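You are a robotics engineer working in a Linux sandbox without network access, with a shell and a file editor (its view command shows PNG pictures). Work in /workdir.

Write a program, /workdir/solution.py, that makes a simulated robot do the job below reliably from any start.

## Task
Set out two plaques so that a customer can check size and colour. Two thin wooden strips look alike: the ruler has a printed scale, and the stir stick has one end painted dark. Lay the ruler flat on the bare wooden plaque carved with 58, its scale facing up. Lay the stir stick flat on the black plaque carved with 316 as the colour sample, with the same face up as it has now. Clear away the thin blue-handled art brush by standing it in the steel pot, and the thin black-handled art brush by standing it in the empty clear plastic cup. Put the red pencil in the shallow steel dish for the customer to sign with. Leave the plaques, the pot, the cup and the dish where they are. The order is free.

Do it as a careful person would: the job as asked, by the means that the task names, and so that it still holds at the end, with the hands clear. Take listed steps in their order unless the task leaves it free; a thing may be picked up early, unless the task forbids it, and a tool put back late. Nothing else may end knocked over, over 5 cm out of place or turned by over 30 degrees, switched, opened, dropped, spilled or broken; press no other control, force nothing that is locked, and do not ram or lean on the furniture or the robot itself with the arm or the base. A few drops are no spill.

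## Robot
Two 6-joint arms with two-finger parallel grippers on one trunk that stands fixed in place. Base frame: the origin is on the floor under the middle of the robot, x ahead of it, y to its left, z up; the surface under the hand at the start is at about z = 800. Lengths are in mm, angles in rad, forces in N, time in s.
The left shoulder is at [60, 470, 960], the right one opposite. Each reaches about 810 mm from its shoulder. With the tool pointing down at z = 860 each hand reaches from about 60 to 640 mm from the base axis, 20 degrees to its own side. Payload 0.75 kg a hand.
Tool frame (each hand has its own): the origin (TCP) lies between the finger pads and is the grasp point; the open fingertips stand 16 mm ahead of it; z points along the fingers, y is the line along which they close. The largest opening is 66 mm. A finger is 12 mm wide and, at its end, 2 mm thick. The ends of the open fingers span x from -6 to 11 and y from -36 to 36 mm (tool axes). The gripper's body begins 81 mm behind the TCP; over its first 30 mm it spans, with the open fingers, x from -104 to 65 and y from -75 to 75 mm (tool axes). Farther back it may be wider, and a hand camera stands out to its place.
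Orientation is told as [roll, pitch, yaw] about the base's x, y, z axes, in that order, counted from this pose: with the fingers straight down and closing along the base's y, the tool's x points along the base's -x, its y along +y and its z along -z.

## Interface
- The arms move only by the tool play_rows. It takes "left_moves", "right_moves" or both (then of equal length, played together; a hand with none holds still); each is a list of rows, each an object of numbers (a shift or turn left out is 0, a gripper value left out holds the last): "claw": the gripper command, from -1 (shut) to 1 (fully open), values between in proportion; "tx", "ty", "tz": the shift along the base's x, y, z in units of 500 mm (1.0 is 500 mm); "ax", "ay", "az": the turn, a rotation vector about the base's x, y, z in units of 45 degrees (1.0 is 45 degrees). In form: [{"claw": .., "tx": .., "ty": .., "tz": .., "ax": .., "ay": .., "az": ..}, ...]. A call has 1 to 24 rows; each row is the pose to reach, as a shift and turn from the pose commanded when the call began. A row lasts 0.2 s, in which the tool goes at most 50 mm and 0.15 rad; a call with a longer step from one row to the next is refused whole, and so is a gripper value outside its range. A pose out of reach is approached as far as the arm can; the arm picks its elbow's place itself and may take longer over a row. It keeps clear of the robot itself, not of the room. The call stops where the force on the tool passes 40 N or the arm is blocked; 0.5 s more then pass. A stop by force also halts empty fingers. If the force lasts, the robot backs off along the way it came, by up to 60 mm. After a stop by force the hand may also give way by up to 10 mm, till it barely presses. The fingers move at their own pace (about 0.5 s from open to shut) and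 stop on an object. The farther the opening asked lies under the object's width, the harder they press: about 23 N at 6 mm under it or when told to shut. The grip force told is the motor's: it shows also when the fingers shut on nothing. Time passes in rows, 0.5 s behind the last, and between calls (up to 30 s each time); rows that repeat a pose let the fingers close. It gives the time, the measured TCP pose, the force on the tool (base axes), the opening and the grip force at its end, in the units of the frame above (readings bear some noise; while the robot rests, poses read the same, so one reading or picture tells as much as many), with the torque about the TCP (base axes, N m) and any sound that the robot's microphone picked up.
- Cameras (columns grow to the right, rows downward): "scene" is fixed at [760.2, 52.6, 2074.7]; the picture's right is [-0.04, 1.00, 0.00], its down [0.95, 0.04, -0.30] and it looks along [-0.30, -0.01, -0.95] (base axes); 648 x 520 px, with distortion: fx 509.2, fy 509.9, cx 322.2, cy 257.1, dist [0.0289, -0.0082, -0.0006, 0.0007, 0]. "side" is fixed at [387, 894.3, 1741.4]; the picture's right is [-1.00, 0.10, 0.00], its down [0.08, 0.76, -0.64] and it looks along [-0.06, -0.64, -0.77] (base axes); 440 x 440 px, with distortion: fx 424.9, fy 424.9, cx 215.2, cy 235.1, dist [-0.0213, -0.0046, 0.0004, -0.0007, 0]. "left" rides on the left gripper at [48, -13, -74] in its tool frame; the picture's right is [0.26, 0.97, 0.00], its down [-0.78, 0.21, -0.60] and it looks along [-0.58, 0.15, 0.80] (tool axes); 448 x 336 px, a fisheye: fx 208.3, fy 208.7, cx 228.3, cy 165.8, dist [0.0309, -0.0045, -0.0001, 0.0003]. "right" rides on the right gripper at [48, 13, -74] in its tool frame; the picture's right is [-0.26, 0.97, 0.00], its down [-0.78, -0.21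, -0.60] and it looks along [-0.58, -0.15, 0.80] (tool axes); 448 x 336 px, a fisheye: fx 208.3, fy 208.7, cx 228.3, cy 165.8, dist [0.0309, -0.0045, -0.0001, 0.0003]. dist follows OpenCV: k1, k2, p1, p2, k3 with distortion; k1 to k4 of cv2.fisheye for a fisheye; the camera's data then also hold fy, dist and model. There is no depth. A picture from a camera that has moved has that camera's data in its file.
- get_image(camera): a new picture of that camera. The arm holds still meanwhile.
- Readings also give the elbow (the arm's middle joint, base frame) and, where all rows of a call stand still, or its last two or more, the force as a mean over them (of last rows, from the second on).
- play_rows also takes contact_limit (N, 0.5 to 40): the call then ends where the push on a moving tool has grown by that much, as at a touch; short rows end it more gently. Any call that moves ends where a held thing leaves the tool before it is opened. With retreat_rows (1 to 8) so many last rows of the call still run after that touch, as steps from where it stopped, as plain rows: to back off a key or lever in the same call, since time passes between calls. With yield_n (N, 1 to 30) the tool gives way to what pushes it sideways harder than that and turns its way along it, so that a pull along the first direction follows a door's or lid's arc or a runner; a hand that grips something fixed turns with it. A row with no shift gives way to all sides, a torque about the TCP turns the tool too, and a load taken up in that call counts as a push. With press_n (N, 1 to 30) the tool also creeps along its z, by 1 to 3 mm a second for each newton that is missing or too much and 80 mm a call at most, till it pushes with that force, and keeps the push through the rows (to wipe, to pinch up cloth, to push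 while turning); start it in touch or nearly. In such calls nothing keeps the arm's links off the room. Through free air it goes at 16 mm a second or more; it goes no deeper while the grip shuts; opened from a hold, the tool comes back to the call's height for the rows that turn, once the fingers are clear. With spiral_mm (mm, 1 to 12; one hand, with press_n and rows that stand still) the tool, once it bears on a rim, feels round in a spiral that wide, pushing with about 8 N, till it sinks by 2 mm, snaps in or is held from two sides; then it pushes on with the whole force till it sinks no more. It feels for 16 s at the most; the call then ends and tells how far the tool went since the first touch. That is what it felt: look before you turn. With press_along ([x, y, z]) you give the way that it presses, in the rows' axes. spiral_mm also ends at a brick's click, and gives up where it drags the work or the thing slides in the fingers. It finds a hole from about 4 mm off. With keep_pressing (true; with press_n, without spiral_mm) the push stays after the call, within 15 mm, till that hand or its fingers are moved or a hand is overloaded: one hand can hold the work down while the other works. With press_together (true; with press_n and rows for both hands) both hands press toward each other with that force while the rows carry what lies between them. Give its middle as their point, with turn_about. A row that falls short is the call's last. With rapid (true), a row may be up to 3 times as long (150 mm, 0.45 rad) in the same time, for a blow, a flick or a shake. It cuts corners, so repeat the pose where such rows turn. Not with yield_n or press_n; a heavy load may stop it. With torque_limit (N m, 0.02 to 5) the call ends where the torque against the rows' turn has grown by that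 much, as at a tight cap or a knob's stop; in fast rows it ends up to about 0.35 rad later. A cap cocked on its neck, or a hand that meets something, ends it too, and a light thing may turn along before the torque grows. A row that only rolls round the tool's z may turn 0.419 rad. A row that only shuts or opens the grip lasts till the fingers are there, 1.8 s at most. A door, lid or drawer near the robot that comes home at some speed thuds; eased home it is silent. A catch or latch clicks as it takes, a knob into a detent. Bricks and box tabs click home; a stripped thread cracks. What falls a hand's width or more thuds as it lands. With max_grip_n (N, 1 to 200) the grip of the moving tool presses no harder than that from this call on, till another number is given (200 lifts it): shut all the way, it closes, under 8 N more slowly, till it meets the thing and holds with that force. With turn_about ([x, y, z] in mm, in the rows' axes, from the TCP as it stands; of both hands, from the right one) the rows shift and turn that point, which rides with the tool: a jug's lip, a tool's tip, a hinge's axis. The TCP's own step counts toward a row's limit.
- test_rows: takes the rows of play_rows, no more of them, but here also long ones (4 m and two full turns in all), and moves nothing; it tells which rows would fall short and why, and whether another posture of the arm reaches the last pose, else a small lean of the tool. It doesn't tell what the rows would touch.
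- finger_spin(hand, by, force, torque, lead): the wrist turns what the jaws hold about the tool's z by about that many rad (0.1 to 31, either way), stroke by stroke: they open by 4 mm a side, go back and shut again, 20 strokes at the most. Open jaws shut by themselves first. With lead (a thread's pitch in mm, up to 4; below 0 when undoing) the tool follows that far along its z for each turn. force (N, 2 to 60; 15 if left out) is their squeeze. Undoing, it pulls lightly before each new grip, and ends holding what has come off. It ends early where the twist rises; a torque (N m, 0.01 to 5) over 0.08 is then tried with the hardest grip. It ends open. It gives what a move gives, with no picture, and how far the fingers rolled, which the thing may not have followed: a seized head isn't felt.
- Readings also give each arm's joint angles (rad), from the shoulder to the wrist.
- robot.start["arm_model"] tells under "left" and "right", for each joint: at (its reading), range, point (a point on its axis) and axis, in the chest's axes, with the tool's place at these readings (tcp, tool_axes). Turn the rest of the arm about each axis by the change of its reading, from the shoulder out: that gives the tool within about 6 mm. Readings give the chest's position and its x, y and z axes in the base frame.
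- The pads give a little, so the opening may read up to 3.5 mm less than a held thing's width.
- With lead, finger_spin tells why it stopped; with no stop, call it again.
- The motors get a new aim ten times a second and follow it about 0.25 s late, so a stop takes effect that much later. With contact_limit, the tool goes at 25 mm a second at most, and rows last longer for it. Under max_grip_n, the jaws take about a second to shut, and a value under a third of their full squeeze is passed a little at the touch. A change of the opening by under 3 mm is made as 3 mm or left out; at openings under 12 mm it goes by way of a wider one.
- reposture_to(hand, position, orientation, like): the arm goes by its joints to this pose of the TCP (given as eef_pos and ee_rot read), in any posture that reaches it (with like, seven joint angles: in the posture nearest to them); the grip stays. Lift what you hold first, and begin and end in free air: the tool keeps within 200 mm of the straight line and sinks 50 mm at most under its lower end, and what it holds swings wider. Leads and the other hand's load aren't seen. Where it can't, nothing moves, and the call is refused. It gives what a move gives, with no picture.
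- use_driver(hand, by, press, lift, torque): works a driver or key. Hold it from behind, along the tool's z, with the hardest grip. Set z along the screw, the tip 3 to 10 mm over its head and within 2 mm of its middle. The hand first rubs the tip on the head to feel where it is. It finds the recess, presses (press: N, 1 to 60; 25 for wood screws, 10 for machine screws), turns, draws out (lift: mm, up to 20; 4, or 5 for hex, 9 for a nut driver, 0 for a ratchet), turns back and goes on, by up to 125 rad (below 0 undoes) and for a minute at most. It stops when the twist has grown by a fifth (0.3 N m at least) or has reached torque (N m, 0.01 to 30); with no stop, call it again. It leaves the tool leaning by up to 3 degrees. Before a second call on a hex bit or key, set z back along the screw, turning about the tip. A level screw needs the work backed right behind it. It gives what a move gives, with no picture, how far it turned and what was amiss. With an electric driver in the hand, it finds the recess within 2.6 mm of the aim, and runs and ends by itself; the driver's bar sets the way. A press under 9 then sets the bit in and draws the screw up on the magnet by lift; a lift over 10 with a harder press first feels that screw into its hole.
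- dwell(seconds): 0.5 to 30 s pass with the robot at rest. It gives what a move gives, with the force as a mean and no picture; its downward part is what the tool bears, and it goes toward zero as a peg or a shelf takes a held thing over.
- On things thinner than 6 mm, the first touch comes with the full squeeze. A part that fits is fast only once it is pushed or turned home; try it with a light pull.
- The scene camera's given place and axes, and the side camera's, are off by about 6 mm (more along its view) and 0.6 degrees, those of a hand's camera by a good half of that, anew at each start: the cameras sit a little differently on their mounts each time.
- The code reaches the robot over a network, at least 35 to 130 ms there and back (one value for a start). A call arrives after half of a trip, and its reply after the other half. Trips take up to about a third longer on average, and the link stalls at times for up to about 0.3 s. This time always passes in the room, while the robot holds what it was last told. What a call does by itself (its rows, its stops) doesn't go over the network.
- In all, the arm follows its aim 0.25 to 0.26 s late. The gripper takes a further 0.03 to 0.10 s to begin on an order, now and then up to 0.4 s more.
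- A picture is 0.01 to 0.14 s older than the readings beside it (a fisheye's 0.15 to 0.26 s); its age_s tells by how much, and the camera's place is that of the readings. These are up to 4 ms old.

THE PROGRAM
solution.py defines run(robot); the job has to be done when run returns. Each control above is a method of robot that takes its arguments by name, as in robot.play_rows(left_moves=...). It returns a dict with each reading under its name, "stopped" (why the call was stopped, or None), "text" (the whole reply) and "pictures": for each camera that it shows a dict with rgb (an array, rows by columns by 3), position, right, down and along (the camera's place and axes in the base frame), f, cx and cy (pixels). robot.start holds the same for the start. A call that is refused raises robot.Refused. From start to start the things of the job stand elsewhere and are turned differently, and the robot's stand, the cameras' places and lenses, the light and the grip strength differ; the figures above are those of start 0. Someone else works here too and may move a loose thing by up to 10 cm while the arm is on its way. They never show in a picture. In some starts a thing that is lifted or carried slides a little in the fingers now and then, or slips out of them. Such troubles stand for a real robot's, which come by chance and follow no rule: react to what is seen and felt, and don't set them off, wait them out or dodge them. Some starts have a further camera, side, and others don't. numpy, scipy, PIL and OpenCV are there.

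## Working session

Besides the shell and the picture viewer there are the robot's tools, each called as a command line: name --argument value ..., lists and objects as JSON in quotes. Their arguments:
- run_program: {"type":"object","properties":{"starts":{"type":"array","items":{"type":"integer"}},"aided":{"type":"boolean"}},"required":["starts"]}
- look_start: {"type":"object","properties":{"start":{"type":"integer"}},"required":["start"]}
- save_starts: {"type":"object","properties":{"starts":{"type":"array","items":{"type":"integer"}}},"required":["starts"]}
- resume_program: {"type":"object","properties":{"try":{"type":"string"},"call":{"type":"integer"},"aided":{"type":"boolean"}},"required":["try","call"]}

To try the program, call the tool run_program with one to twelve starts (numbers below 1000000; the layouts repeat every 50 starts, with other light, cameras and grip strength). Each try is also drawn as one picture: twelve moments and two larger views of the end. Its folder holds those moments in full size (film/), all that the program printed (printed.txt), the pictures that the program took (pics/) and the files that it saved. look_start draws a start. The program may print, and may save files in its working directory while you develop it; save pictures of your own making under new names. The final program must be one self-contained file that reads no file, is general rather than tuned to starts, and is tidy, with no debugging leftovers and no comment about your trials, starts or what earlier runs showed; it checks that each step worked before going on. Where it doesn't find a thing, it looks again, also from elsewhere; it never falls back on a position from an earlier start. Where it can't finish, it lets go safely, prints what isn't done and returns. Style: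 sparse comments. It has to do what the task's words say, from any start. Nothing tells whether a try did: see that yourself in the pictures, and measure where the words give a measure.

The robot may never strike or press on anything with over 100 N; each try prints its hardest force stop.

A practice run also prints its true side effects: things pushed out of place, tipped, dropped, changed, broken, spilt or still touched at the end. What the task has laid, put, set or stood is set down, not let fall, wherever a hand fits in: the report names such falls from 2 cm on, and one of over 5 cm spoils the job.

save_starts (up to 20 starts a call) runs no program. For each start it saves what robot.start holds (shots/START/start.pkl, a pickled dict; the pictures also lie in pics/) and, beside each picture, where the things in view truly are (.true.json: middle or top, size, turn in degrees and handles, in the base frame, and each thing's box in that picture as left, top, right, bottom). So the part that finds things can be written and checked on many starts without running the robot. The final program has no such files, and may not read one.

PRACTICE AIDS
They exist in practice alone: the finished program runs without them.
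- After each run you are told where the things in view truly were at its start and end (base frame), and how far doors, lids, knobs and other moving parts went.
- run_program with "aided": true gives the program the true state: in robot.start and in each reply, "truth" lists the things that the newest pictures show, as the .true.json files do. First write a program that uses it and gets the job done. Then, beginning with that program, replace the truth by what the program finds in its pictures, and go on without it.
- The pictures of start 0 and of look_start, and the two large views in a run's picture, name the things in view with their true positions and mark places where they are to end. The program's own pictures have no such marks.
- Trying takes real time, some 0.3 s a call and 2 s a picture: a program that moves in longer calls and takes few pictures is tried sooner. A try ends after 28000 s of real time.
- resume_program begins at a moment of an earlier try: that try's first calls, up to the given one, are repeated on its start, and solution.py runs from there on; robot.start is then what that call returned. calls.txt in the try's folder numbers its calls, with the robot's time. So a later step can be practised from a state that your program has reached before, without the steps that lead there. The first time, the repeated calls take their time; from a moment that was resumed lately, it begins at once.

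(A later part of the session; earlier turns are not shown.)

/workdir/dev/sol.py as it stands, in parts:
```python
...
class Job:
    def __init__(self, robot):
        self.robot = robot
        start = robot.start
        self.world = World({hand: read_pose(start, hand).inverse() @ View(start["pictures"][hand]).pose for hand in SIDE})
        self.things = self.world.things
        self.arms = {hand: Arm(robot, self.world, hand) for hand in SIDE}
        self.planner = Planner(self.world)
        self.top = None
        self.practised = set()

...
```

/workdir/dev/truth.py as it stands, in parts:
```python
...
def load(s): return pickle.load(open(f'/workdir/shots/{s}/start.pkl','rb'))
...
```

```bash
cd /workdir/runs/005_start0; cut -c1-230 log.txt | head -120
```

```text
[1]  move l  [ 105.  225. 1100.] err [-2.3  2.9  4.7] [ 0.1  1.1 -0.2] F [2.7, -11.2, 7.5] o 65.9 t 3.0
[2]  move r  [ 105. -225. 1100.] err [-1.9 -1.5  4.3] [-0.2  1.   0.1] F [2.0, 11.0, 7.6] o 65.9 t 6.1
[3] look scene  
[3] look scene barepla:0.96/54 blackbr:1.00/32 blackpl:1.00/54 bluebru:1.00/33 cup:0.86/41 dish:0.88/38 nearedg:1.00/87 pencil:1.00/26 pot:0.98/22 ruler:1.00/52 sideedg:1.00/48 stirsti:1.00/49 
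[3] SURVEY ruler [-11. -10.] stir st [ -9. -11.] bare pl [-11. -14.] black p [-9. -8.] blue br [ -9. -11.] black b [-10.  -8.] pencil [-8. -8.] pot [ -9. -10.] cup [-10. -10.] dish [ -8. -11.]
[3] PICK ruler>bare plaque right cost 2 spot 0 pitch 0 flip 1 goal [ 0.  10.  23.6]
[5]  move r  [ 426. -379. 1020.] err [-0.4 -3.  -6.1] [-2.1 -0.2  0.4] F [-10.7, -2.0, -2.0] o 49.9 t 15.3
[6] look right barepla:0.98/27 blackbr:1.00/52 fingers:0.93/40 nearedg:1.00/33 ruler:1.00/66 sideedg:1.00/16  dr [-7.3 -6.   1.6][ 1.4  1.  -2.9]
[7]  move r  [ 428. -377.  916.] err [-2.9 -2.4  2. ] [ 0.1 -0.2 -0.7] F [1.5, -0.9, 6.5] o 49.9 t 17.0
[8] look right barepla:1.00/21 blackbr:1.00/53 fingers:1.00/40 nearedg:1.00/22 ruler:1.00/76 sideedg:1.00/16  dr [-1.1 -1.2  0.4][ 0.2 -0.   0. ]
[9]  move r  [ 428. -377.  856.] err [ 0.8  2.5 -1.5] [ 0.1  0.1 -0.2] F [2.1, -0.2, 7.2] o 49.9 t 19.2
[10] look right barepla:1.00/7 blackbr:1.00/39 fingers:1.00/40 nearedg:1.00/14 ruler:0.89/74 sideedg:1.00/16  dr [-2.7 -0.1 -0.4][ 0.  -0.4  0.1]
[11]  move r  [ 429. -377.  827.] err [-1.4 -0.9 -0.9] [-0.1  0.   0. ] F [-0.5, 0.6, 4.8] o 49.9 t 20.7
[12]  move r  [ 429. -377.  827.] err [ 1.2 -0.4  1.2] [-0.2  0.2  0. ] F [-11.9, -3.0, 1.5] o 49.9 t 21.6
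[13]  move r  [ 429. -377.  827.] err [ 0.1 -0.4 -1.1] [-0.1 -0.   0. ] F [2.3, 0.3, 5.3] o 49.9 t 22.7
[14] look right blackbr:0.76/29 fingers:1.00/40 nearedg:1.00/11 ruler:0.79/71 sideedg:1.00/17  dr [-2.1 -0.4 -0.8][-0.2 -0.3  0.1]
[15]  move r  [ 431. -377.  827.] err [0.1 0.4 0.1] [ 0.  -0.1  0. ] F [-13.3, -2.6, 1.6] o 49.9 t 23.9
[16] look right blackbr:1.00/29 fingers:1.00/40 nearedg:1.00/11 ruler:0.80/73 sideedg:1.00/17  dr [ 0.1 -0.3  0.1][0.1 0.  0. ]
[17]  move r P [ 431. -378.  814.] err [-0.3 -0.3  2. ] [ 0.1 -0.2  0. ] F [0.8, 1.3, 9.5] o 49.6 t 25.5
[18]  move r P [ 431. -378.  812.] err [ 0.2 -0.3  4.3] [ 0.2 -0.4  0. ] F [2.9, -0.5, 15.5] o 50.6 t 26.4
[19]  jaws 0 -> 33.0 23.0 [ 430.7 -377.7  816.2] 
[20]  move r  [ 431. -378.  851.] err [-1.2 -0.  -2. ] [-0.   0.6  0.3] F [0.3, -0.3, -9.9] o 33.0 t 29.8
[21] look right barepla:1.00/8 blackbr:1.00/39 nearedg:1.00/12 ruler:0.75/57 sideedg:1.00/14  dr [0.7 0.1 0.6][ 0.1 -0.1  0.1] grip [ 0.1 -0.3  0.7][1.1 0.1 0.2] est-true [-17.3 -58.   -0.3] tilt -0/1 yaw 82/-98.0
[21] DELIVER ruler>bare plaque right cost 2 spot -0 pitch 0 flip 1 goal [ 0.  10.  23.6]
[22]  move r  [ 650. -363.  875.] err [-0.7  0.1 -8.2] [0.2 0.6 0. ] F [-25.2, -5.6, -0.9] o 33.0 t 32.9
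[23] look right barepla:1.00/36 ruler:0.00/2 sideedg:1.00/8  dr [0.9 1.  0.1][ 0.2 -0.  -0.1] grip [ 0.1 -0.3  0.7][1.1 0.1 0.2] est-true [-11.7 -60.1  -1.9] tilt 0/14 yaw 86/-94.0
[24]  move r  [ 650. -363.  850.] err [ 1.2 -1.5 -0.8] [-0.1 -0.1  0.1] F [4.8, 2.0, 4.3] o 33.0 t 34.3
[25] look right barepla:1.00/31 ruler:0.00/3 sideedg:1.00/14  dr [0.4 0.3 0.5][ 0.1  0.1 -0. ] grip [ 0.1 -0.3  0.7][1.1 0.1 0.2] est-true [-11.5 -59.6  -0.6] tilt -0/15 yaw 86/-94.0
[26]  move r P [ 649. -363.  838.] err [ 0.2 -1.6  2. ] [-0.1  0.  -0.3] F [-0.4, -0.7, 4.8] o 33.0 t 35.9
[27]  move r P [ 649. -363.  835.] err [ 0.9 -0.9  3.6] [-0.1 -0.3 -0.3] F [5.8, 0.3, 6.8] o 33.0 t 36.9
[28]  jaws 50 -> 49.3 0.0 [ 651.5 -363.9  841.5] 
[29]  move r  [ 638. -363.  889.] err [ 0.6  1.8 -0.8] [-0.3  0.3 -0.2] F [23.6, 5.4, -2.6] o 49.9 t 40.7
[30] look right barepla:1.00/44 fingers:0.93/40 sideedg:1.00/22  dr [ 2.8  0.1 -0.5][ 0.  -0.2  0.3]
[32]  move r  [ 105. -225. 1100.] err [-4.4  0.5  9.2] [1.8 2.2 0.7] F [3.3, 11.4, 5.3] o 65.9 t 47.3
[33] look scene barepla:0.83/54 blackbr:1.00/32 blackpl:1.00/54 bluebru:1.00/33 cup:0.84/41 dish:0.88/38 nearedg:0.99/87 pencil:1.00/26 pot:0.98/22 sideedg:1.00/47 stirsti:1.00/50 
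[33] SURVEY ruler* [ -8. -59.] stir st [-8. -8.] bare pl [ -7. -13.] black p [-8. -8.] blue br [-8. -9.] black b [-9. -8.] pencil [-8. -6.] pot [-7. -9.] cup [ -9. -10.] dish [-8. -8.]
[33] PICK stir stick>black plaque left cost 4 spot -15 pitch 0 flip 1 goal [20.  10.  22.7]
[35]  move l  [ 462.  200. 1020.] err [  2.6  -1.9 -10.4] [ 2.4 -0.8  0.1] F [-17.5, 12.3, -7.0] o 42.9 t 54.0
[36] look left blackpl:1.00/43 bluebru:1.00/41 dish:0.84/28 fingers:0.85/40 nearedg:1.00/27 pencil:1.00/41 stirsti:1.00/61  dl [-4.5 -8.1  0.2][ 2.8 -1.4 -2.6]
[37]  move l  [462. 201. 916.] err [-2.9  1.   1.6] [0.1 0.  0.3] F [2.7, -2.0, 6.3] o 42.9 t 55.8
[38] look left blackpl:1.00/26 bluebru:1.00/36 dish:1.00/19 fingers:0.97/40 nearedg:1.00/18 pencil:1.00/41 stirsti:1.00/69  dl [-0.3  0.2 -0.2][-0.  -0.1 -0.1]
[39]  move l  [462. 201. 856.] err [0.9 3.7 1.4] [-0.1 -0.2  0.3] F [2.8, -2.0, 5.9] o 42.9 t 58.0
[40]  move l  [462. 201. 856.] err [-1.2  0.3 -1.2] [ 0.1  0.3 -0.1] F [-15.2, 10.2, -1.1] o 42.9 t 59.0
[41] look left blackpl:1.00/11 bluebru:1.00/34 fingers:1.00/40 nearedg:1.00/10 pencil:0.75/28 stirsti:1.00/67  dl [ 0.6  0.1 -1. ][-0.  -0.1 -0. ]
[42]  move l  [463. 201. 827.] err [-0.9 -0.2  0.9] [-0.1  0.1  0.2] F [2.3, 0.3, 5.8] o 42.9 t 60.5
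[43] look left blackpl:1.00/10 bluebru:1.00/29 fingers:1.00/40 nearedg:1.00/5 pencil:0.77/22 stirsti:1.00/66  dl [-0.3 -0.1  0.4][-0.  -0.  -0.1]
[44]  move l P [463. 201. 814.] err [-0.4 -0.4  1.8] [-0.2 -0.1  0. ] F [3.2, -1.6, 11.1] o 43.2 t 62.1
[45]  move l P [463. 201. 812.] err [-0.2 -0.4  4.4] [-0.1 -0.1  0. ] F [3.7, -0.3, 15.0] o 43.5 t 63.1
[46]  jaws 0 -> 26.2 22.9 [459.  199.4 815.9] 
[47]  move l  [463. 201. 851.] err [ 0.5  0.2 -3. ] [0.  0.2 0.3] F [-2.6, 1.0, -8.5] o 25.9 t 66.7
[48] look left blackpl:1.00/12 bluebru:1.00/33 nearedg:1.00/8 pencil:0.58/26 stirsti:0.80/39  dl [-0.4  0.  -0.6][ 0.   0.  -0.1] grip [ 3.2  1.8 -2. ][-5.7 -0.2 -0.2] est-true [-7.  -9.7  0.7] tilt -0/0 yaw -89/-89.0
[48] DELIVER stir stick>black plaque left cost 2 spot -17 pitch 0 flip 1 goal [20.  10.  20.9]
[49]  move l  [589. 192. 870.] err [-0.3  0.6 -2.7] [ 0.2  0.1 -0.2] F [-24.4, 11.9, -1.7] o 25.9 t 68.8
[50] look left blackpl:1.00/29 bluebru:1.00/11 stirsti:0.78/7  dl [0.1 0.7 0.3][ 0.1 -0.2 -0. ] grip [ 3.2  1.8 -2. ][-5.5  0.  -0.2] est-true [ -7.5 -10.3   1.1] tilt -0/13 yaw -90/-90.0
[51]  move l  [590. 192. 845.] err [ 2.3 -0.5  5.6] [-0.  -0.7  0.1] F [5.0, -1.9, 5.3] o 25.9 t 70.2
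[52]  move l  [590. 192. 845.] err [-3.1 -0.1 -4.2] [-0.2  0.6  0.2] F [4.4, -3.9, 4.7] o 25.9 t 71.2
[53]  move l  [590. 192. 845.] err [-0.4  0.7  0.3] [ 0.3  0.2 -0.2] F [-24.3, 12.0, -0.9] o 25.9 t 72.2
[54] look left blackpl:1.00/25 bluebru:1.00/2 stirsti:1.00/4  dl [ 0.2  0.1 -0.3][ 0.1 -0.   0. ] grip [ 3.2  1.8 -2.1][-5.2  0.  -0.2] est-true [ -7.1 -10.6   1.2] tilt -0/12 yaw -90/-90.0
[55]  move l P [590. 192. 833.] err [ 1.6 -0.   4.5] [-0.1 -1.  -0.5] F [13.9, -8.8, 14.0] o 25.9 t 73.8
[56]  jaws 43 -> 42.2 0.0 [592.9 192.5 839. ] 
[57]  move l  [581. 193. 888.] err [-0.7  0.9 -6.7] [ 0.5  0.3 -0.5] F [8.3, -4.0, -6.9] o 42.9 t 77.6
[58] look left blackpl:1.00/36 bluebru:1.00/23 fingers:0.53/40  dl [ 0.2 -0.5  0.1][-0.  0. -0.]
[60]  move l  [ 105.  225. 1100.] err [-2.6 -2.8 15.5] [-2.1  2.3 -0.4] F [4.0, -10.3, 6.3] o 65.9 t 84.0
[61] look scene barepla:0.95/54 blackbr:1.00/32 blackpl:1.00/54 bluebru:1.00/33 cup:0.86/41 dish:0.88/38 nearedg:0.99/87 pencil:1.00/26 pot:1.00/22 sideedg:1.00/47 
[61] SURVEY ruler* [ -8. -59.] stir st* [ -5. -11.] bare pl [ -8. -13.] black p [-7. -9.] blue br [-7. -8.] black b [-8. -6.] pencil [-7. -5.] pot [-7. -8.] cup [-8. -8.] dish [-7. -7.]
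[61] PICK pencil>dish left cost 0 spot -12 pitch 0 flip 0 goal [-20.4  35.3  35.6]
[62]  move l  [310. 120. 916.] err [-4.1  3.3 -3.1] [ 1.7 -1.6 -1. ] F [-9.0, 12.4, 0.4] o 25.9 t 89.7
[63] look left blackpl:1.00/10 bluebru:0.81/27 dish:1.00/8 fingers:0.95/40 nearedg:1.00/12 pencil:0.94/48  dl [ 0.7 -1.9  0.9][-0.1  0.4  0.1]
[64]  move l  [311. 120. 856.] err [-2.2  0.7  1.3] [-0.1  0.   0.4] F [0.0, -0.8, 4.6] o 25.9 t 91.5
[65] look left bluebru:1.00/17 fingers:1.00/40 nearedg:1.00/13 pencil:0.94/48  dl [ 0.2 -0.5  0.9][-0.1 -0.1 -0. ]
[66]  move l  [311. 120. 827.] err [ 0.4  0.4 -1.3] [-0.1 -0.1  0.4] F [0.7, -3.4, 6.4] o 25.9 t 92.9
[67] look left bluebru:0.83/10 fingers:1.00/40 nearedg:1.00/8 pencil:0.74/50  dl [ 0.1 -0.  -0.3][ 0.  -0.1 -0. ]
[68]  move l P [311. 120. 814.] err [1.  0.8 3.6] [-0.1 -0.3  0.1] F [0.7, -1.7, 14.4] o 26.6 t 94.3
[69] SETBACK the left arm was stopped: stopped in row 1 (left hand): the force on the tool passed its limit at 40 N (the readings are from after the stop); the commanded pose is now the measured one
[71]  move l  [ 105.  225. 1100.] err [ 2.7 -3.1  2. ] [ 1.5  1.4 -0. ] F [2.6, -9.3, 5.6] o 65.6 t 102.9
[72] look scene barepla:0.96/54 blackbr:1.00/32 blackpl:1.00/54 bluebru:1.00/33 cup:0.86/41 dish:0.88/38 nearedg:0.99/87 pencil:0.12/26 pot:1.00/22 sideedg:1.00/47 
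[72] look scene barepla:0.96/54 blackbr:1.00/32 blackpl:1.00/54 bluebru:1.00/33 cup:0.86/41 dish:0.88/38 nearedg:0.99/87 pencil:1.00/22 pot:1.00/22 sideedg:1.00/47 
[72] SURVEY ruler* [ -8. -59.] stir st* [ -5. -11.] bare pl [ -8. -13.] black p [-7. -9.] blue br [-7. -8.] black b [-8. -6.] pencil [-7. -5.] pot [-7. -8.] cup [-8. -8.] dish [-7. -7.]
[72] PICK pencil>dish left cost 0 spot -12 pitch 0 flip 0 goal [-20.4  35.3  35.6]
[73]  move l  [304. 121. 916.] err [-2.7 -0.7  2.7] [-0.8 -1.9 -0.5] F [-7.1, 9.3, 0.4] o 26.6 t 108.9
[74] look left blackpl:1.00/11 bluebru:0.88/24 dish:0.83/13 fingers:0.93/40 nearedg:0.92/13 pencil:0.94/48  dl [-0.3  0.1  1. ][-0.1  0.3 -0. ]
[75]  move l  [305. 121. 856.] err [-4.4 -0.1  0.4] [-0.1  0.2  0.1] F [0.8, -3.2, 6.4] o 26.6 t 111.1
[76]  move l  [305. 121. 856.] err [-0.7  0.8 -0.7] [ 0.2 -0.1  0.2] F [-10.2, 11.4, 3.1] o 26.6 t 112.1
[77] look left bluebru:1.00/16 fingers:1.00/40 nearedg:1.00/10 pencil:0.91/45  dl [ 0.2 -1.3  0.2][-0. -0.  0.]
[78]  move l  [305. 121. 827.] err [-0.3  0.   0.3] [ 0.3 -0.   0. ] F [1.0, -3.3, 5.4] o 26.6 t 113.5
[79] look left bluebru:0.86/6 fingers:1.00/40 nearedg:1.00/6 pencil:0.69/45  dl [ 0.1  0.1 -0.1][ 0.  -0.1  0. ]
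[80]  move l P [305. 121. 814.] err [0.5 0.2 3.5] [-0.2  0.3 -0.1] F [2.7, -3.6, 16.7] o 27.8 t 115.1
[81] SETBACK the left arm was stopped: stopped in row 1 (left hand): the force on the tool passed its limit at 40 N (the readings are from after the stop); the commanded pose is now the measured one
[83]  move l  [ 105.  225. 1100.] err [ 2.9 -0.4  2. ] [1.6 0.8 0.2] F [4.1, -11.5, 8.3] o 65.9 t 123.8
[84] look scene barepla:0.95/54 blackbr:1.00/32 blackpl:1.00/54 bluebru:1.00/33 cup:0.86/41 dish:0.88/38 nearedg:0.99/87 pencil:0.14/22 pot:1.00/22 sideedg:1.00/47 
[84] look scene barepla:0.95/54 blackbr:1.00/32 blackpl:1.00/54 bluebru:1.00/33 cup:0.86/41 dish:0.88/38 nearedg:0.98/87 pencil:1.00/20 pot:1.00/22 sideedg:1.00/48 
[84] SURVEY ruler* [ -8. -59.] stir st* [ -5. -11.] bare pl [ -8. -13.] black p [-7. -9.] blue br [-7. -8.] black b [-8. -6.] pencil [-7. -5.] pot [-7. -8.] cup [-8. -8.] dish [-7. -7.]
[84] PICK pencil>dish left cost 0 spot -12 pitch 0 flip 0 goal [-20.4  35.3  35.6]
[85]  move l  [300. 123. 916.] err [-4.4 -1.5 -0.7] [-0.5 -1.1 -0.5] F [-8.2, 10.5, -0.8] o 25.9 t 129.8
[86] look left blackpl:1.00/8 bluebru:1.00/24 dish:0.83/11 fingers:1.00/40 nearedg:0.92/12 pencil:1.00/39  dl [ 0.1 -1.1  1. ][-0.1  0.3  0.1]
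[87]  move l  [301. 123. 856.] err [-1.4  1.2  2.2] [-0.2 -0.3 -0. ] F [1.9, -2.6, 6.7] o 25.9 t 132.0
[88] look left bluebru:1.00/16 fingers:0.90/40 nearedg:0.80/5 pencil:1.00/43  dl [-0.2 -0.4  0.1][-0.1 -0.1  0.1]
[89]  move l  [301. 124. 827.] err [ 0.6  1.  -1.7] [-0.1 -0.1  0.3] F [1.5, -1.9, 5.7] o 25.9 t 133.4
[90] look left bluebru:1.00/5 fingers:1.00/40 nearedg:0.67/3 pencil:0.91/43  dl [-0.3  0.1  0.6][-0.  0.  0.]
[91]  move l P [301. 124. 814.] err [-0.4  2.2  4.4] [0.4 0.4 0.3] F [-3.7, 6.4, 13.9] o 26.2 t 134.8
[92] SETBACK the left arm was stopped: stopped in row 1 (left hand): the force on the tool passed its limit at 40 N (the readings are from after the stop); the commanded pose is now the measured one
[94]  move l  [ 105.  225. 1100.] err [ 1.8 -2.5  1.6] [ 1.7  1.2 -0. ] F [4.6, -10.8, 8.8] o 65.6 t 143.4
[95] look scene barepla:0.96/54 blackbr:1.00/32 blackpl:1.00/54 bluebru:1.00/33 cup:0.89/41 dish:0.88/38 nearedg:0.99/87 pencil:0.87/21 pot:1.00/22 sideedg:1.00/48 
[95] SURVEY ruler* [ -8. -59.] stir st* [ -5. -11.] bare pl [ -8. -13.] black p [-7. -9.] blue br [-7. -8.] black b [-8. -6.] pencil [-4. -4.] pot [-7. -8.] cup [-8. -8.] dish [-7. -7.]
[95] PICK pencil>dish left cost 0 spot -12 pitch 0 flip 0 goal [-20.4  35.3  35.6]
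[96]  move l  [301. 124. 916.] err [-2.9  3.1  1.1] [-0.6 -1.7 -0.8] F [-7.7, 10.8, 0.1] o 26.6 t 148.8
[97] look left blackpl:1.00/10 bluebru:1.00/26 dish:0.71/13 fingers:0.90/40 nearedg:0.80/10 pencil:1.00/42  dl [ 1.2 -1.9  0.4][0.1 0.4 0.4]
[98]  move l  [300. 124. 856.] err [ 0.  -3.1  1.8] [-0.  -0.2  0.5] F [2.2, -2.8, 6.1] o 26.6 t 151.0
[99]  move l  [300. 124. 856.] err [-1.4  0.4 -1.6] [ 0.2  0.5 -0.3] F [2.7, -5.4, 5.0] o 26.6 t 152.0
[100] look left bluebru:1.00/14 fingers:0.90/40 nearedg:0.83/6 pencil:1.00/42  dl [-0.7 -0.3  0.3][-0.1 -0.1  0.2]
[101]  move l  [300. 124. 827.] err [1.  2.3 0.7] [-0.4 -0.4 -0.1] F [1.1, -3.4, 5.6] o 26.6 t 153.5
[102]  move l  [300. 124. 827.] err [-0.2  0.  -1. ] [ 0.  -0.1 -0.1] F [-8.8, 11.2, 1.2] o 26.6 t 154.5
[103] look left bluebru:1.00/4 fingers:1.00/40 nearedg:0.50/2 pencil:0.93/42  dl [ 0.2 -0.1  0.5][-0.   0.1  0. ]
[104]  move l P [300. 124. 814.] err [-0.7 -1.3  4.4] [ 0.   0.  -0.3] F [4.8, -3.4, 14.7] o 26.6 t 156.2
[105] SETBACK the left arm was stopped: stopped in row 1 (left hand): the force on the tool passed its limit at 40 N (the readings are from after the stop); the commanded pose is now the measured one
[107]  move l  [ 105.  225. 1100.] err [ 2.6 -2.8  1.4] [ 1.5  1.3 -0.3] F [3.5, -10.1, 8.4] o 65.9 t 165.1
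[108] look scene barepla:0.98/54 blackbr:1.00/32 blackpl:1.00/54 bluebru:1.00/33 cup:0.83/41 dish:0.88/38 nearedg:0.99/87 pencil:0.00/20 pot:1.00/22 sideedg:1.00/48 
[108] look scene barepla:0.98/54 blackbr:1.00/32 blackpl:1.00/54 bluebru:1.00/33 cup:0.83/41 dish:0.88/38 nearedg:0.99/87 pencil:1.00/18 pot:1.00/22 sideedg:1.00/48 
[108] SURVEY ruler* [ -8. -59.] stir st* [ -5. -11.] bare pl [ -8. -13.] black p [-7. -9.] blue br [-7. -8.] black b [-8. -6.] pencil [-6. -5.] pot [-6. -8.] cup [-8. -8.] dish [-7. -7.]
[108] PICK pencil>dish left cost 0 spot -12 pitch 0 flip 0 goal [-20.4  35.3  35.6]
```

View /workdir/runs/005_start0/film.png

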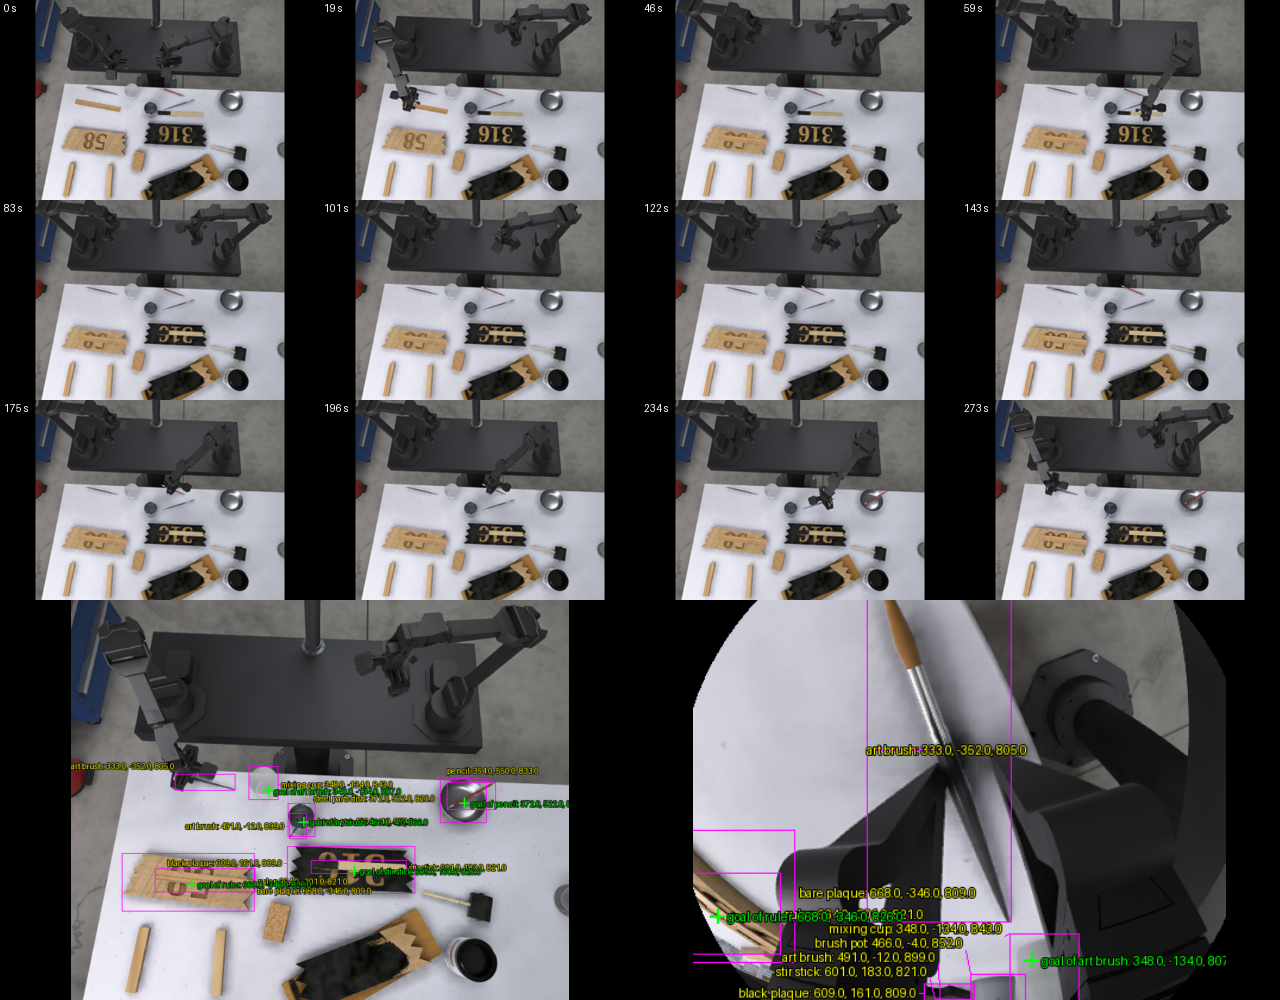

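```bash
cd /workdir/runs/005_start0; cut -c1-250 log.txt | sed -n '132,200p' | grep -v "look scene bare\|SURVEY"; cd ../../dev; cat > tr.py <<'E'
import pickle,sys
st,calls,ims=pickle.load(open(sys.argv[1]+'/calls.pkl','rb')); last={}
for i,(n,k,r) in enumerate(calls,1):
    for x in r.get('truth',[]):
        if x['name'].startswith(sys.argv[2]):
            key=(x['name'],x['centre'][1]<-200 and x['name']=='art brush'); v=(x['centre'],x['yaw'],x['tilt'])
            if last.get(key)!=v: print(i,n[:4],x['name'],v)
            last[key]=v
E
python tr.py ../runs/005_start0 ruler
```

```text
[119] PICK pencil>dish left cost 0 spot -12 pitch 0 flip 0 goal [-20.4  35.3  35.6]
[120]  move l  [288. 125. 916.] err [-3.9 -0.2  4.1] [-0.8 -1.6 -0.7] F [-6.9, 10.0, 1.0] o 25.9 t 191.0
[121] look left blackpl:1.00/8 bluebru:1.00/22 dish:0.81/14 fingers:1.00/40 pencil:1.00/34  dl [-0.1 -0.9  0.8][-0.1  0.2  0.2]
[122]  move l  [289. 125. 856.] err [-0.9 -0.5 -2.2] [-0.3  0.1  0.4] F [1.0, -3.5, 6.3] o 25.9 t 193.2
[123] look left bluebru:1.00/12 fingers:1.00/40 pencil:0.91/34  dl [-0.4 -0.3  0.3][-0. -0. -0.]
[124]  move l  [289. 125. 827.] err [-0.1  0.9  0.1] [ 0.2 -0.1 -0.3] F [2.3, -2.3, 6.6] o 25.9 t 194.6
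[125] look left bluebru:1.00/1 fingers:1.00/40 pencil:0.91/34  dl [-0.3  0.2  0.6][-0.  0.  0.]
[126]  move l P [289. 125. 814.] err [ 0.8 -0.3  4.9] [-0.  -0.3 -0.3] F [0.4, -0.5, 19.7] o 24.6 t 196.3
[127]  jaws 0 -> 6.4 23.2 [288.3 125.8 819.5] 
[128]  move l  [289. 125. 851.] err [-0.8  2.3 -2.4] [ 0.6  0.2 -0.4] F [-1.4, -0.5, -10.4] o 6.4 t 199.7
[129] look left bluebru:1.00/11 pencil:0.33/3  dl [-0.2 -0.1 -0.2][-0.  0.  0.] grip [ 0.   0.1 -0.2][-0.6  0.2  0.3] est-true [-5.8 -4.8 -0.6] tilt -0/8 yaw 67/66.0
[129] DELIVER pencil>dish left cost 0 spot -12 pitch 0 flip 0 goal [-20.4  35.3  35.6]
[130]  move l  [351. 538. 907.] err [ 3.2 -3.5  3.6] [ 0.  -0.9 -0.1] F [13.9, 0.5, -4.4] o 6.4 t 204.3
[131] look left dish:0.83/42 nearedg:1.00/4  dl [ 0.8  2.8 -0.9][ 0.2 -0.  -0. ] grip [ 0.   0.1 -0.2][-0.6  0.2  0.3] est-true [-8.2 -1.1 -2.6] tilt 18/20 yaw 120/120.0
[132] look right barepla:1.00/27 blackbr:0.91/39 blackpl:1.00/2 bluebru:1.00/17 cup:0.68/18 dish:0.78/16 fingers:0.70/40 pencil:1.00/14  dl [0.4 0.1 0.1][ 0.   0.1 -0. ] grip [-1.8  0.1 -2.2][-0.5 -0.8  0.1] est-true [-8.5  0.1  0.3] tilt 19/20 yaw 1
[134]  move l  [352. 537. 905.] err [-1.6  0.8  0.2] [-0.2  0.1  0.1] F [5.4, 0.2, 5.1] o 6.4 t 206.0
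[135]  move l  [352. 537. 871.] err [-0.5  1.1  2.8] [-0.1 -0.4 -0.1] F [3.0, -0.6, 6.6] o 6.4 t 207.2
[136] look left dish:1.00/30 nearedg:1.00/2  dl [-0.3  0.2  0.1][ 0.1 -0.  -0. ] grip [-1.6  0.1 -2.3][-0.5 -0.8  0.1] est-true [-8.9 -0.5  0.1] tilt 18/19 yaw 120/119.0
[137]  move l  [352. 537. 855.] err [-0.1 -1.3  0. ] [ 0.2  0.3 -0.1] F [3.1, 0.9, 6.3] o 6.4 t 208.4
[138]  move l  [352. 537. 849.] err [ 0.4  0.2 -0.9] [-0.  -0.2  0.1] F [3.0, -1.5, 6.4] o 6.4 t 209.5
[139] look right barepla:1.00/27 blackbr:0.91/39 blackpl:1.00/2 bluebru:1.00/16 cup:0.68/18 dish:0.86/13 fingers:0.70/40 pencil:1.00/6  dl [-0.1  0.   0. ][ 0. -0.  0.] grip [-6.   0.2 -2.4][-0.6 -1.3 -0.2] est-true [-10.2   2.4   1.6] tilt 19/19 yaw
[140]  jaws 26.4 -> 26.2 0.1 [351.6 537.1 847. ] 
[141]  move l  [359. 524. 895.] err [ 2.2 -1.  -2.7] [0.2 0.4 0.1] F [-2.0, 1.1, -9.7] o 26.2 t 213.1
[142] look left dish:0.92/38 fingers:0.97/40 nearedg:1.00/7  dl [-0.1 -0.1 -0.2][ 0.1 -0.1 -0.1]
[144]  move l  [ 105.  225. 1100.] err [ 5.2 -5.4  3.4] [1.  1.1 0.4] F [1.5, -2.1, -8.5] o 65.9 t 220.8
[145] PICK blue brush>pot left cost 2 spot 40 pitch 0 flip 1 goal [ 28.8  -7.7 108.2]
[146]  move l  [390. 205. 916.] err [-6.8  1.3  3.5] [ 0.8  0.3 -0.8] F [-11.1, 9.0, -0.9] o 28.2 t 224.2
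[147] look left barepla:0.98/14 blackpl:1.00/31 bluebru:0.85/59 fingers:1.00/40 nearedg:1.00/13 sideedg:1.00/5  dl [-0.9 -0.4 -1.8][-0.  -0.4 -0.1]
[148]  move l  [391. 205. 856.] err [ 0.1 -2.2 -0.8] [ 0.   0.1 -0. ] F [1.7, -2.5, 6.6] o 28.2 t 226.4
[149] look left barepla:0.94/8 blackpl:1.00/22 bluebru:0.88/60 fingers:1.00/40 nearedg:1.00/9  dl [ 0.3 -0.   0.1][ 0.  -0.2 -0.1]
[150]  move l  [391. 205. 827.] err [-0.6 -0.4 -0.2] [-0.2 -0.2  0.2] F [3.1, -3.0, 6.4] o 28.2 t 227.8
[151] look left blackpl:1.00/15 bluebru:0.87/58 fingers:1.00/40 nearedg:1.00/7  dl [-0.2  0.1 -0.2][ 0. -0. -0.]
[152]  move l P [391. 205. 814.] err [-0.5  0.6  1.4] [0.  0.1 0.1] F [2.7, -3.1, 11.1] o 28.2 t 229.4
[153]  move l P [391. 205. 812.] err [-0.5  0.6  3.9] [0.  0.1 0.1] F [1.1, -1.9, 14.3] o 28.2 t 230.4
[154]  jaws 0 -> 7.4 22.5 [390.1 205.3 815.7] 
[155]  move l  [391. 205. 851.] err [ 0.7  0.4 -3.4] [0.3 0.4 0.1] F [-0.9, 0.3, -9.5] o 7.4 t 233.9
[156] look left blackpl:1.00/19 bluebru:1.00/8 nearedg:1.00/9  dl [ 0.2  0.  -0.1][ 0.  -0.1 -0. ] grip [-0.1 -0.1  0.1][ 0.4  0.  -0.3] est-true [-6.7 -7.8 -1. ] tilt 1/1 yaw 111/111.0
[156] DELIVER blue brush>pot left cost 2 spot 40 pitch -0 flip 1 goal [ 28.8  -7.7 108.2]
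[158]  move l  [ 518.  -27. 1067.] err [-0.4 -8.4 -1. ] [ 0.2 -0.4 -1.2] F [-11.9, 17.5, -2.8] o 7.4 t 244.3
[159] look left barepla:1.00/26 bluebru:1.00/8 sideedg:1.00/23  dl [-1.1 -0.5 -0.5][ 0.1  0.1 -0.4] grip [-0.2 -0.1  0.1][ 0.3 -0.1 -0.4] est-true [-7.  -5.5 -1.2] tilt 62/62 yaw -17/-18.0
[160] look right barepla:1.00/27 blackbr:0.91/39 blackpl:1.00/2 cup:0.84/18 dish:0.76/16 fingers:0.70/40  dl [-0. -0. -0.][-0.  0. -0.] grip [-0.2 -0.1  0.1][ 0.3 -0.1 -0.4] est-true [-7.1 -5.6 -1.2] tilt 62/62 yaw -17/-18.0 dr [-0.1 -0.1  0.3][ 0.  
[162]  move l  [ 516.  -26. 1066.] err [-0.6 -2.7 -5.2] [ 0.1  0.4 -0.4] F [15.2, -22.4, 0.9] o 7.4 t 246.2
[163]  move l  [ 516.  -26. 1066.] err [-1.   1.3 -0.6] [0.2 0.2 0.4] F [6.9, -6.9, -3.2] o 7.4 t 247.2
[164]  move l  [500. -22. 995.] err [-2.4  1.8  0.8] [-0.1  0.7 -0.7] F [4.1, -5.9, 4.3] o 7.4 t 249.4
[165] look left barepla:1.00/38 blackpl:1.00/34 bluebru:0.75/8 pot:1.00/2 sideedg:1.00/31  dl [-0.7 -0.4 -0.3][ 0.   0.  -0.1] grip [ 0.1 -0.1  1. ][ 0.2 -1.6 -0.1] est-true [-7.7 -6.8 -1.4] tilt 62/62 yaw -15/-15.0
[166]  move l  [493. -20. 963.] err [-1.5  0.1  5.2] [-0.4 -0.3  0.1] F [1.6, -2.6, 4.9] o 7.4 t 251.1
[167]  move l  [493. -20. 963.] err [-1.1 -0.3 -1.1] [ 0.1  0.  -0.1] F [-9.5, 16.9, 1.9] o 7.4 t 252.1
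[168]  move l  [490. -19. 948.] err [1.1 0.9 1. ] [-0.1 -0.1  0.3] F [0.8, -3.4, 5.2] o 7.4 t 253.1
[169] look right barepla:1.00/27 blackbr:0.93/39 blackpl:1.00/2 cup:0.78/18 dish:0.75/16 fingers:0.70/40  dl [0. 0. 0.][-0.  0. -0.] grip [ 0.1 -0.1  1. ][ 0.2 -1.6 -0.1] est-true [-6.8 -7.5 -0.7] tilt 62/63 yaw -15/-15.0 dr [-0.  -0.   0.2][ 0.  0. 
[170]  jaws 28.0 -> 28.5 0.1 [490.3 -18.7 946.3] 
[171]  move l  [447.  -7. 969.] err [ 1.8  0.5 -3.9] [ 0.4  0.2 -0. ] F [10.6, -16.3, -4.9] o 28.5 t 256.9
[172] look left barepla:1.00/42 blackpl:1.00/34 fingers:0.42/40 pot:0.46/13 sideedg:1.00/34  dl [-0.6 -0.4 -0.2][ 0.1 -0.  -0. ]
[173]  move l  [ 105.  225. 1100.] err [9.9 4.  3.5] [-0.9 -0.3  2.1] F [2.8, -11.6, 5.3] o 65.9 t 262.4
[174] PICK black brush>cup right cost 1 spot 40 pitch 0 flip 1 goal [ 11.9 -44.4 100.8]
[175]  move r  [ 318. -393.  916.] err [-2.7  0.3 -1.1] [-0.8  1.2  0.8] F [0.4, 1.2, 6.2] o 28.2 t 265.4
[176] look right barepla:1.00/28 blackbr:0.95/58 blackpl:1.00/6 cup:0.88/18 fingers:0.90/40 nearedg:1.00/12  dr [-1.5 -0.1 -0.3][ 0.  -0.2 -0.2]
[177]  move r  [ 318. -394.  856.] err [-1.2  1.3 -1.9] [ 0.3  0.  -0.1] F [1.9, 0.8, 7.1] o 28.2 t 267.3
[178] look right barepla:1.00/11 blackbr:0.95/59 blackpl:1.00/3 cup:0.79/9 fingers:0.97/40 nearedg:1.00/9  dr [ 0.3 -0.4 -0.5][-0.  0. -0.]
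[179]  move r  [ 318. -394.  827.] err [-0.4 -0.4  2. ] [0.2 0.1 0. ] F [1.9, 1.2, 7.1] o 28.2 t 268.7
[180]  move r  [ 318. -394.  827.] err [-0.1  0.3  0.4] [-0.4 -0.1  0.5] F [2.0, -1.3, 5.8] o 28.2 t 269.7
[181] look right barepla:1.00/6 blackbr:0.95/57 blackpl:1.00/3 cup:1.00/2 fingers:1.00/40 nearedg:1.00/6  dr [-0.1 -0.1 -0.1][ 0.   0.  -0.1]
[182]  move r P [ 318. -394.  814.] err [1.7 0.1 3.2] [ 0.1 -0.2 -0. ] F [-0.9, 1.5, 19.9] o 28.8 t 271.3
1 play ruler ([437.0, -365.0, 801.0], -98.0, 0)
9 play ruler ([450.0, -318.0, 801.0], -98.0, 0)
10 get_ ruler ([450.0, -316.0, 801.0], -98.0, 0)
19 play ruler ([450.0, -316.0, 802.0], -99.0, 0)
20 play ruler ([448.0, -316.0, 835.0], -98.0, 1)
22 play ruler ([666.0, -298.0, 854.0], -94.0, 14)
24 play ruler ([667.0, -301.0, 836.0], -94.0, 15)
26 play ruler ([665.0, -301.0, 826.0], -94.0, 15)
27 play ruler ([666.0, -301.0, 826.0], -94.0, 15)
28 play ruler ([664.0, -301.0, 821.0], -94.0, 0)
```

```bash
cd /workdir/dev; cat > m.py <<'E'
import pickle,sys,cv2,numpy as np
st,calls,ims=pickle.load(open('/workdir/runs/'+sys.argv[1]+'/calls.pkl','rb')); out=[]
W=int(sys.argv[2])
for a in sys.argv[3:]:
    raw=a.endswith('r'); i=int(a.rstrip('r'))
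    im=list(calls[i-1][2]['pictures'].values())[0]['rgb'][...,::-1] if raw or i not in ims else cv2.imdecode(ims[i],1)
    im=cv2.resize(im,(W,W*3//4),interpolation=cv2.INTER_AREA if im.shape[1]>W else cv2.INTER_CUBIC); cv2.putText(im,a,(4,16),0,.6,(0,255,255),2); out.append(im)
n=max(1,1344//W); out+=[out[0]*0]*(-len(out)%n)
cv2.imwrite('/workdir/view/h.png',np.vstack([np.hstack(out[i:i+n]) for i in range(0,len(out),n)]))
E
python m.py 005_start0 448 10 14 21 25 30 58 129 136 156 159 160 161 165 169 172; ls -l --time-style=full-iso ../runs/005_start0/pics | sed -n '2p;$p'; tail -1 ../runs/005_start0/log.txt
```

```text
-rw-r--r-- 1 agent agent    272 1970-01-01 00:00:00.000000000 +0000 000_left.json
-rw-r--r-- 1 agent agent 208283 1970-01-01 00:00:00.000000000 +0000 210_right.png
[184] cpu 17.754445484
```

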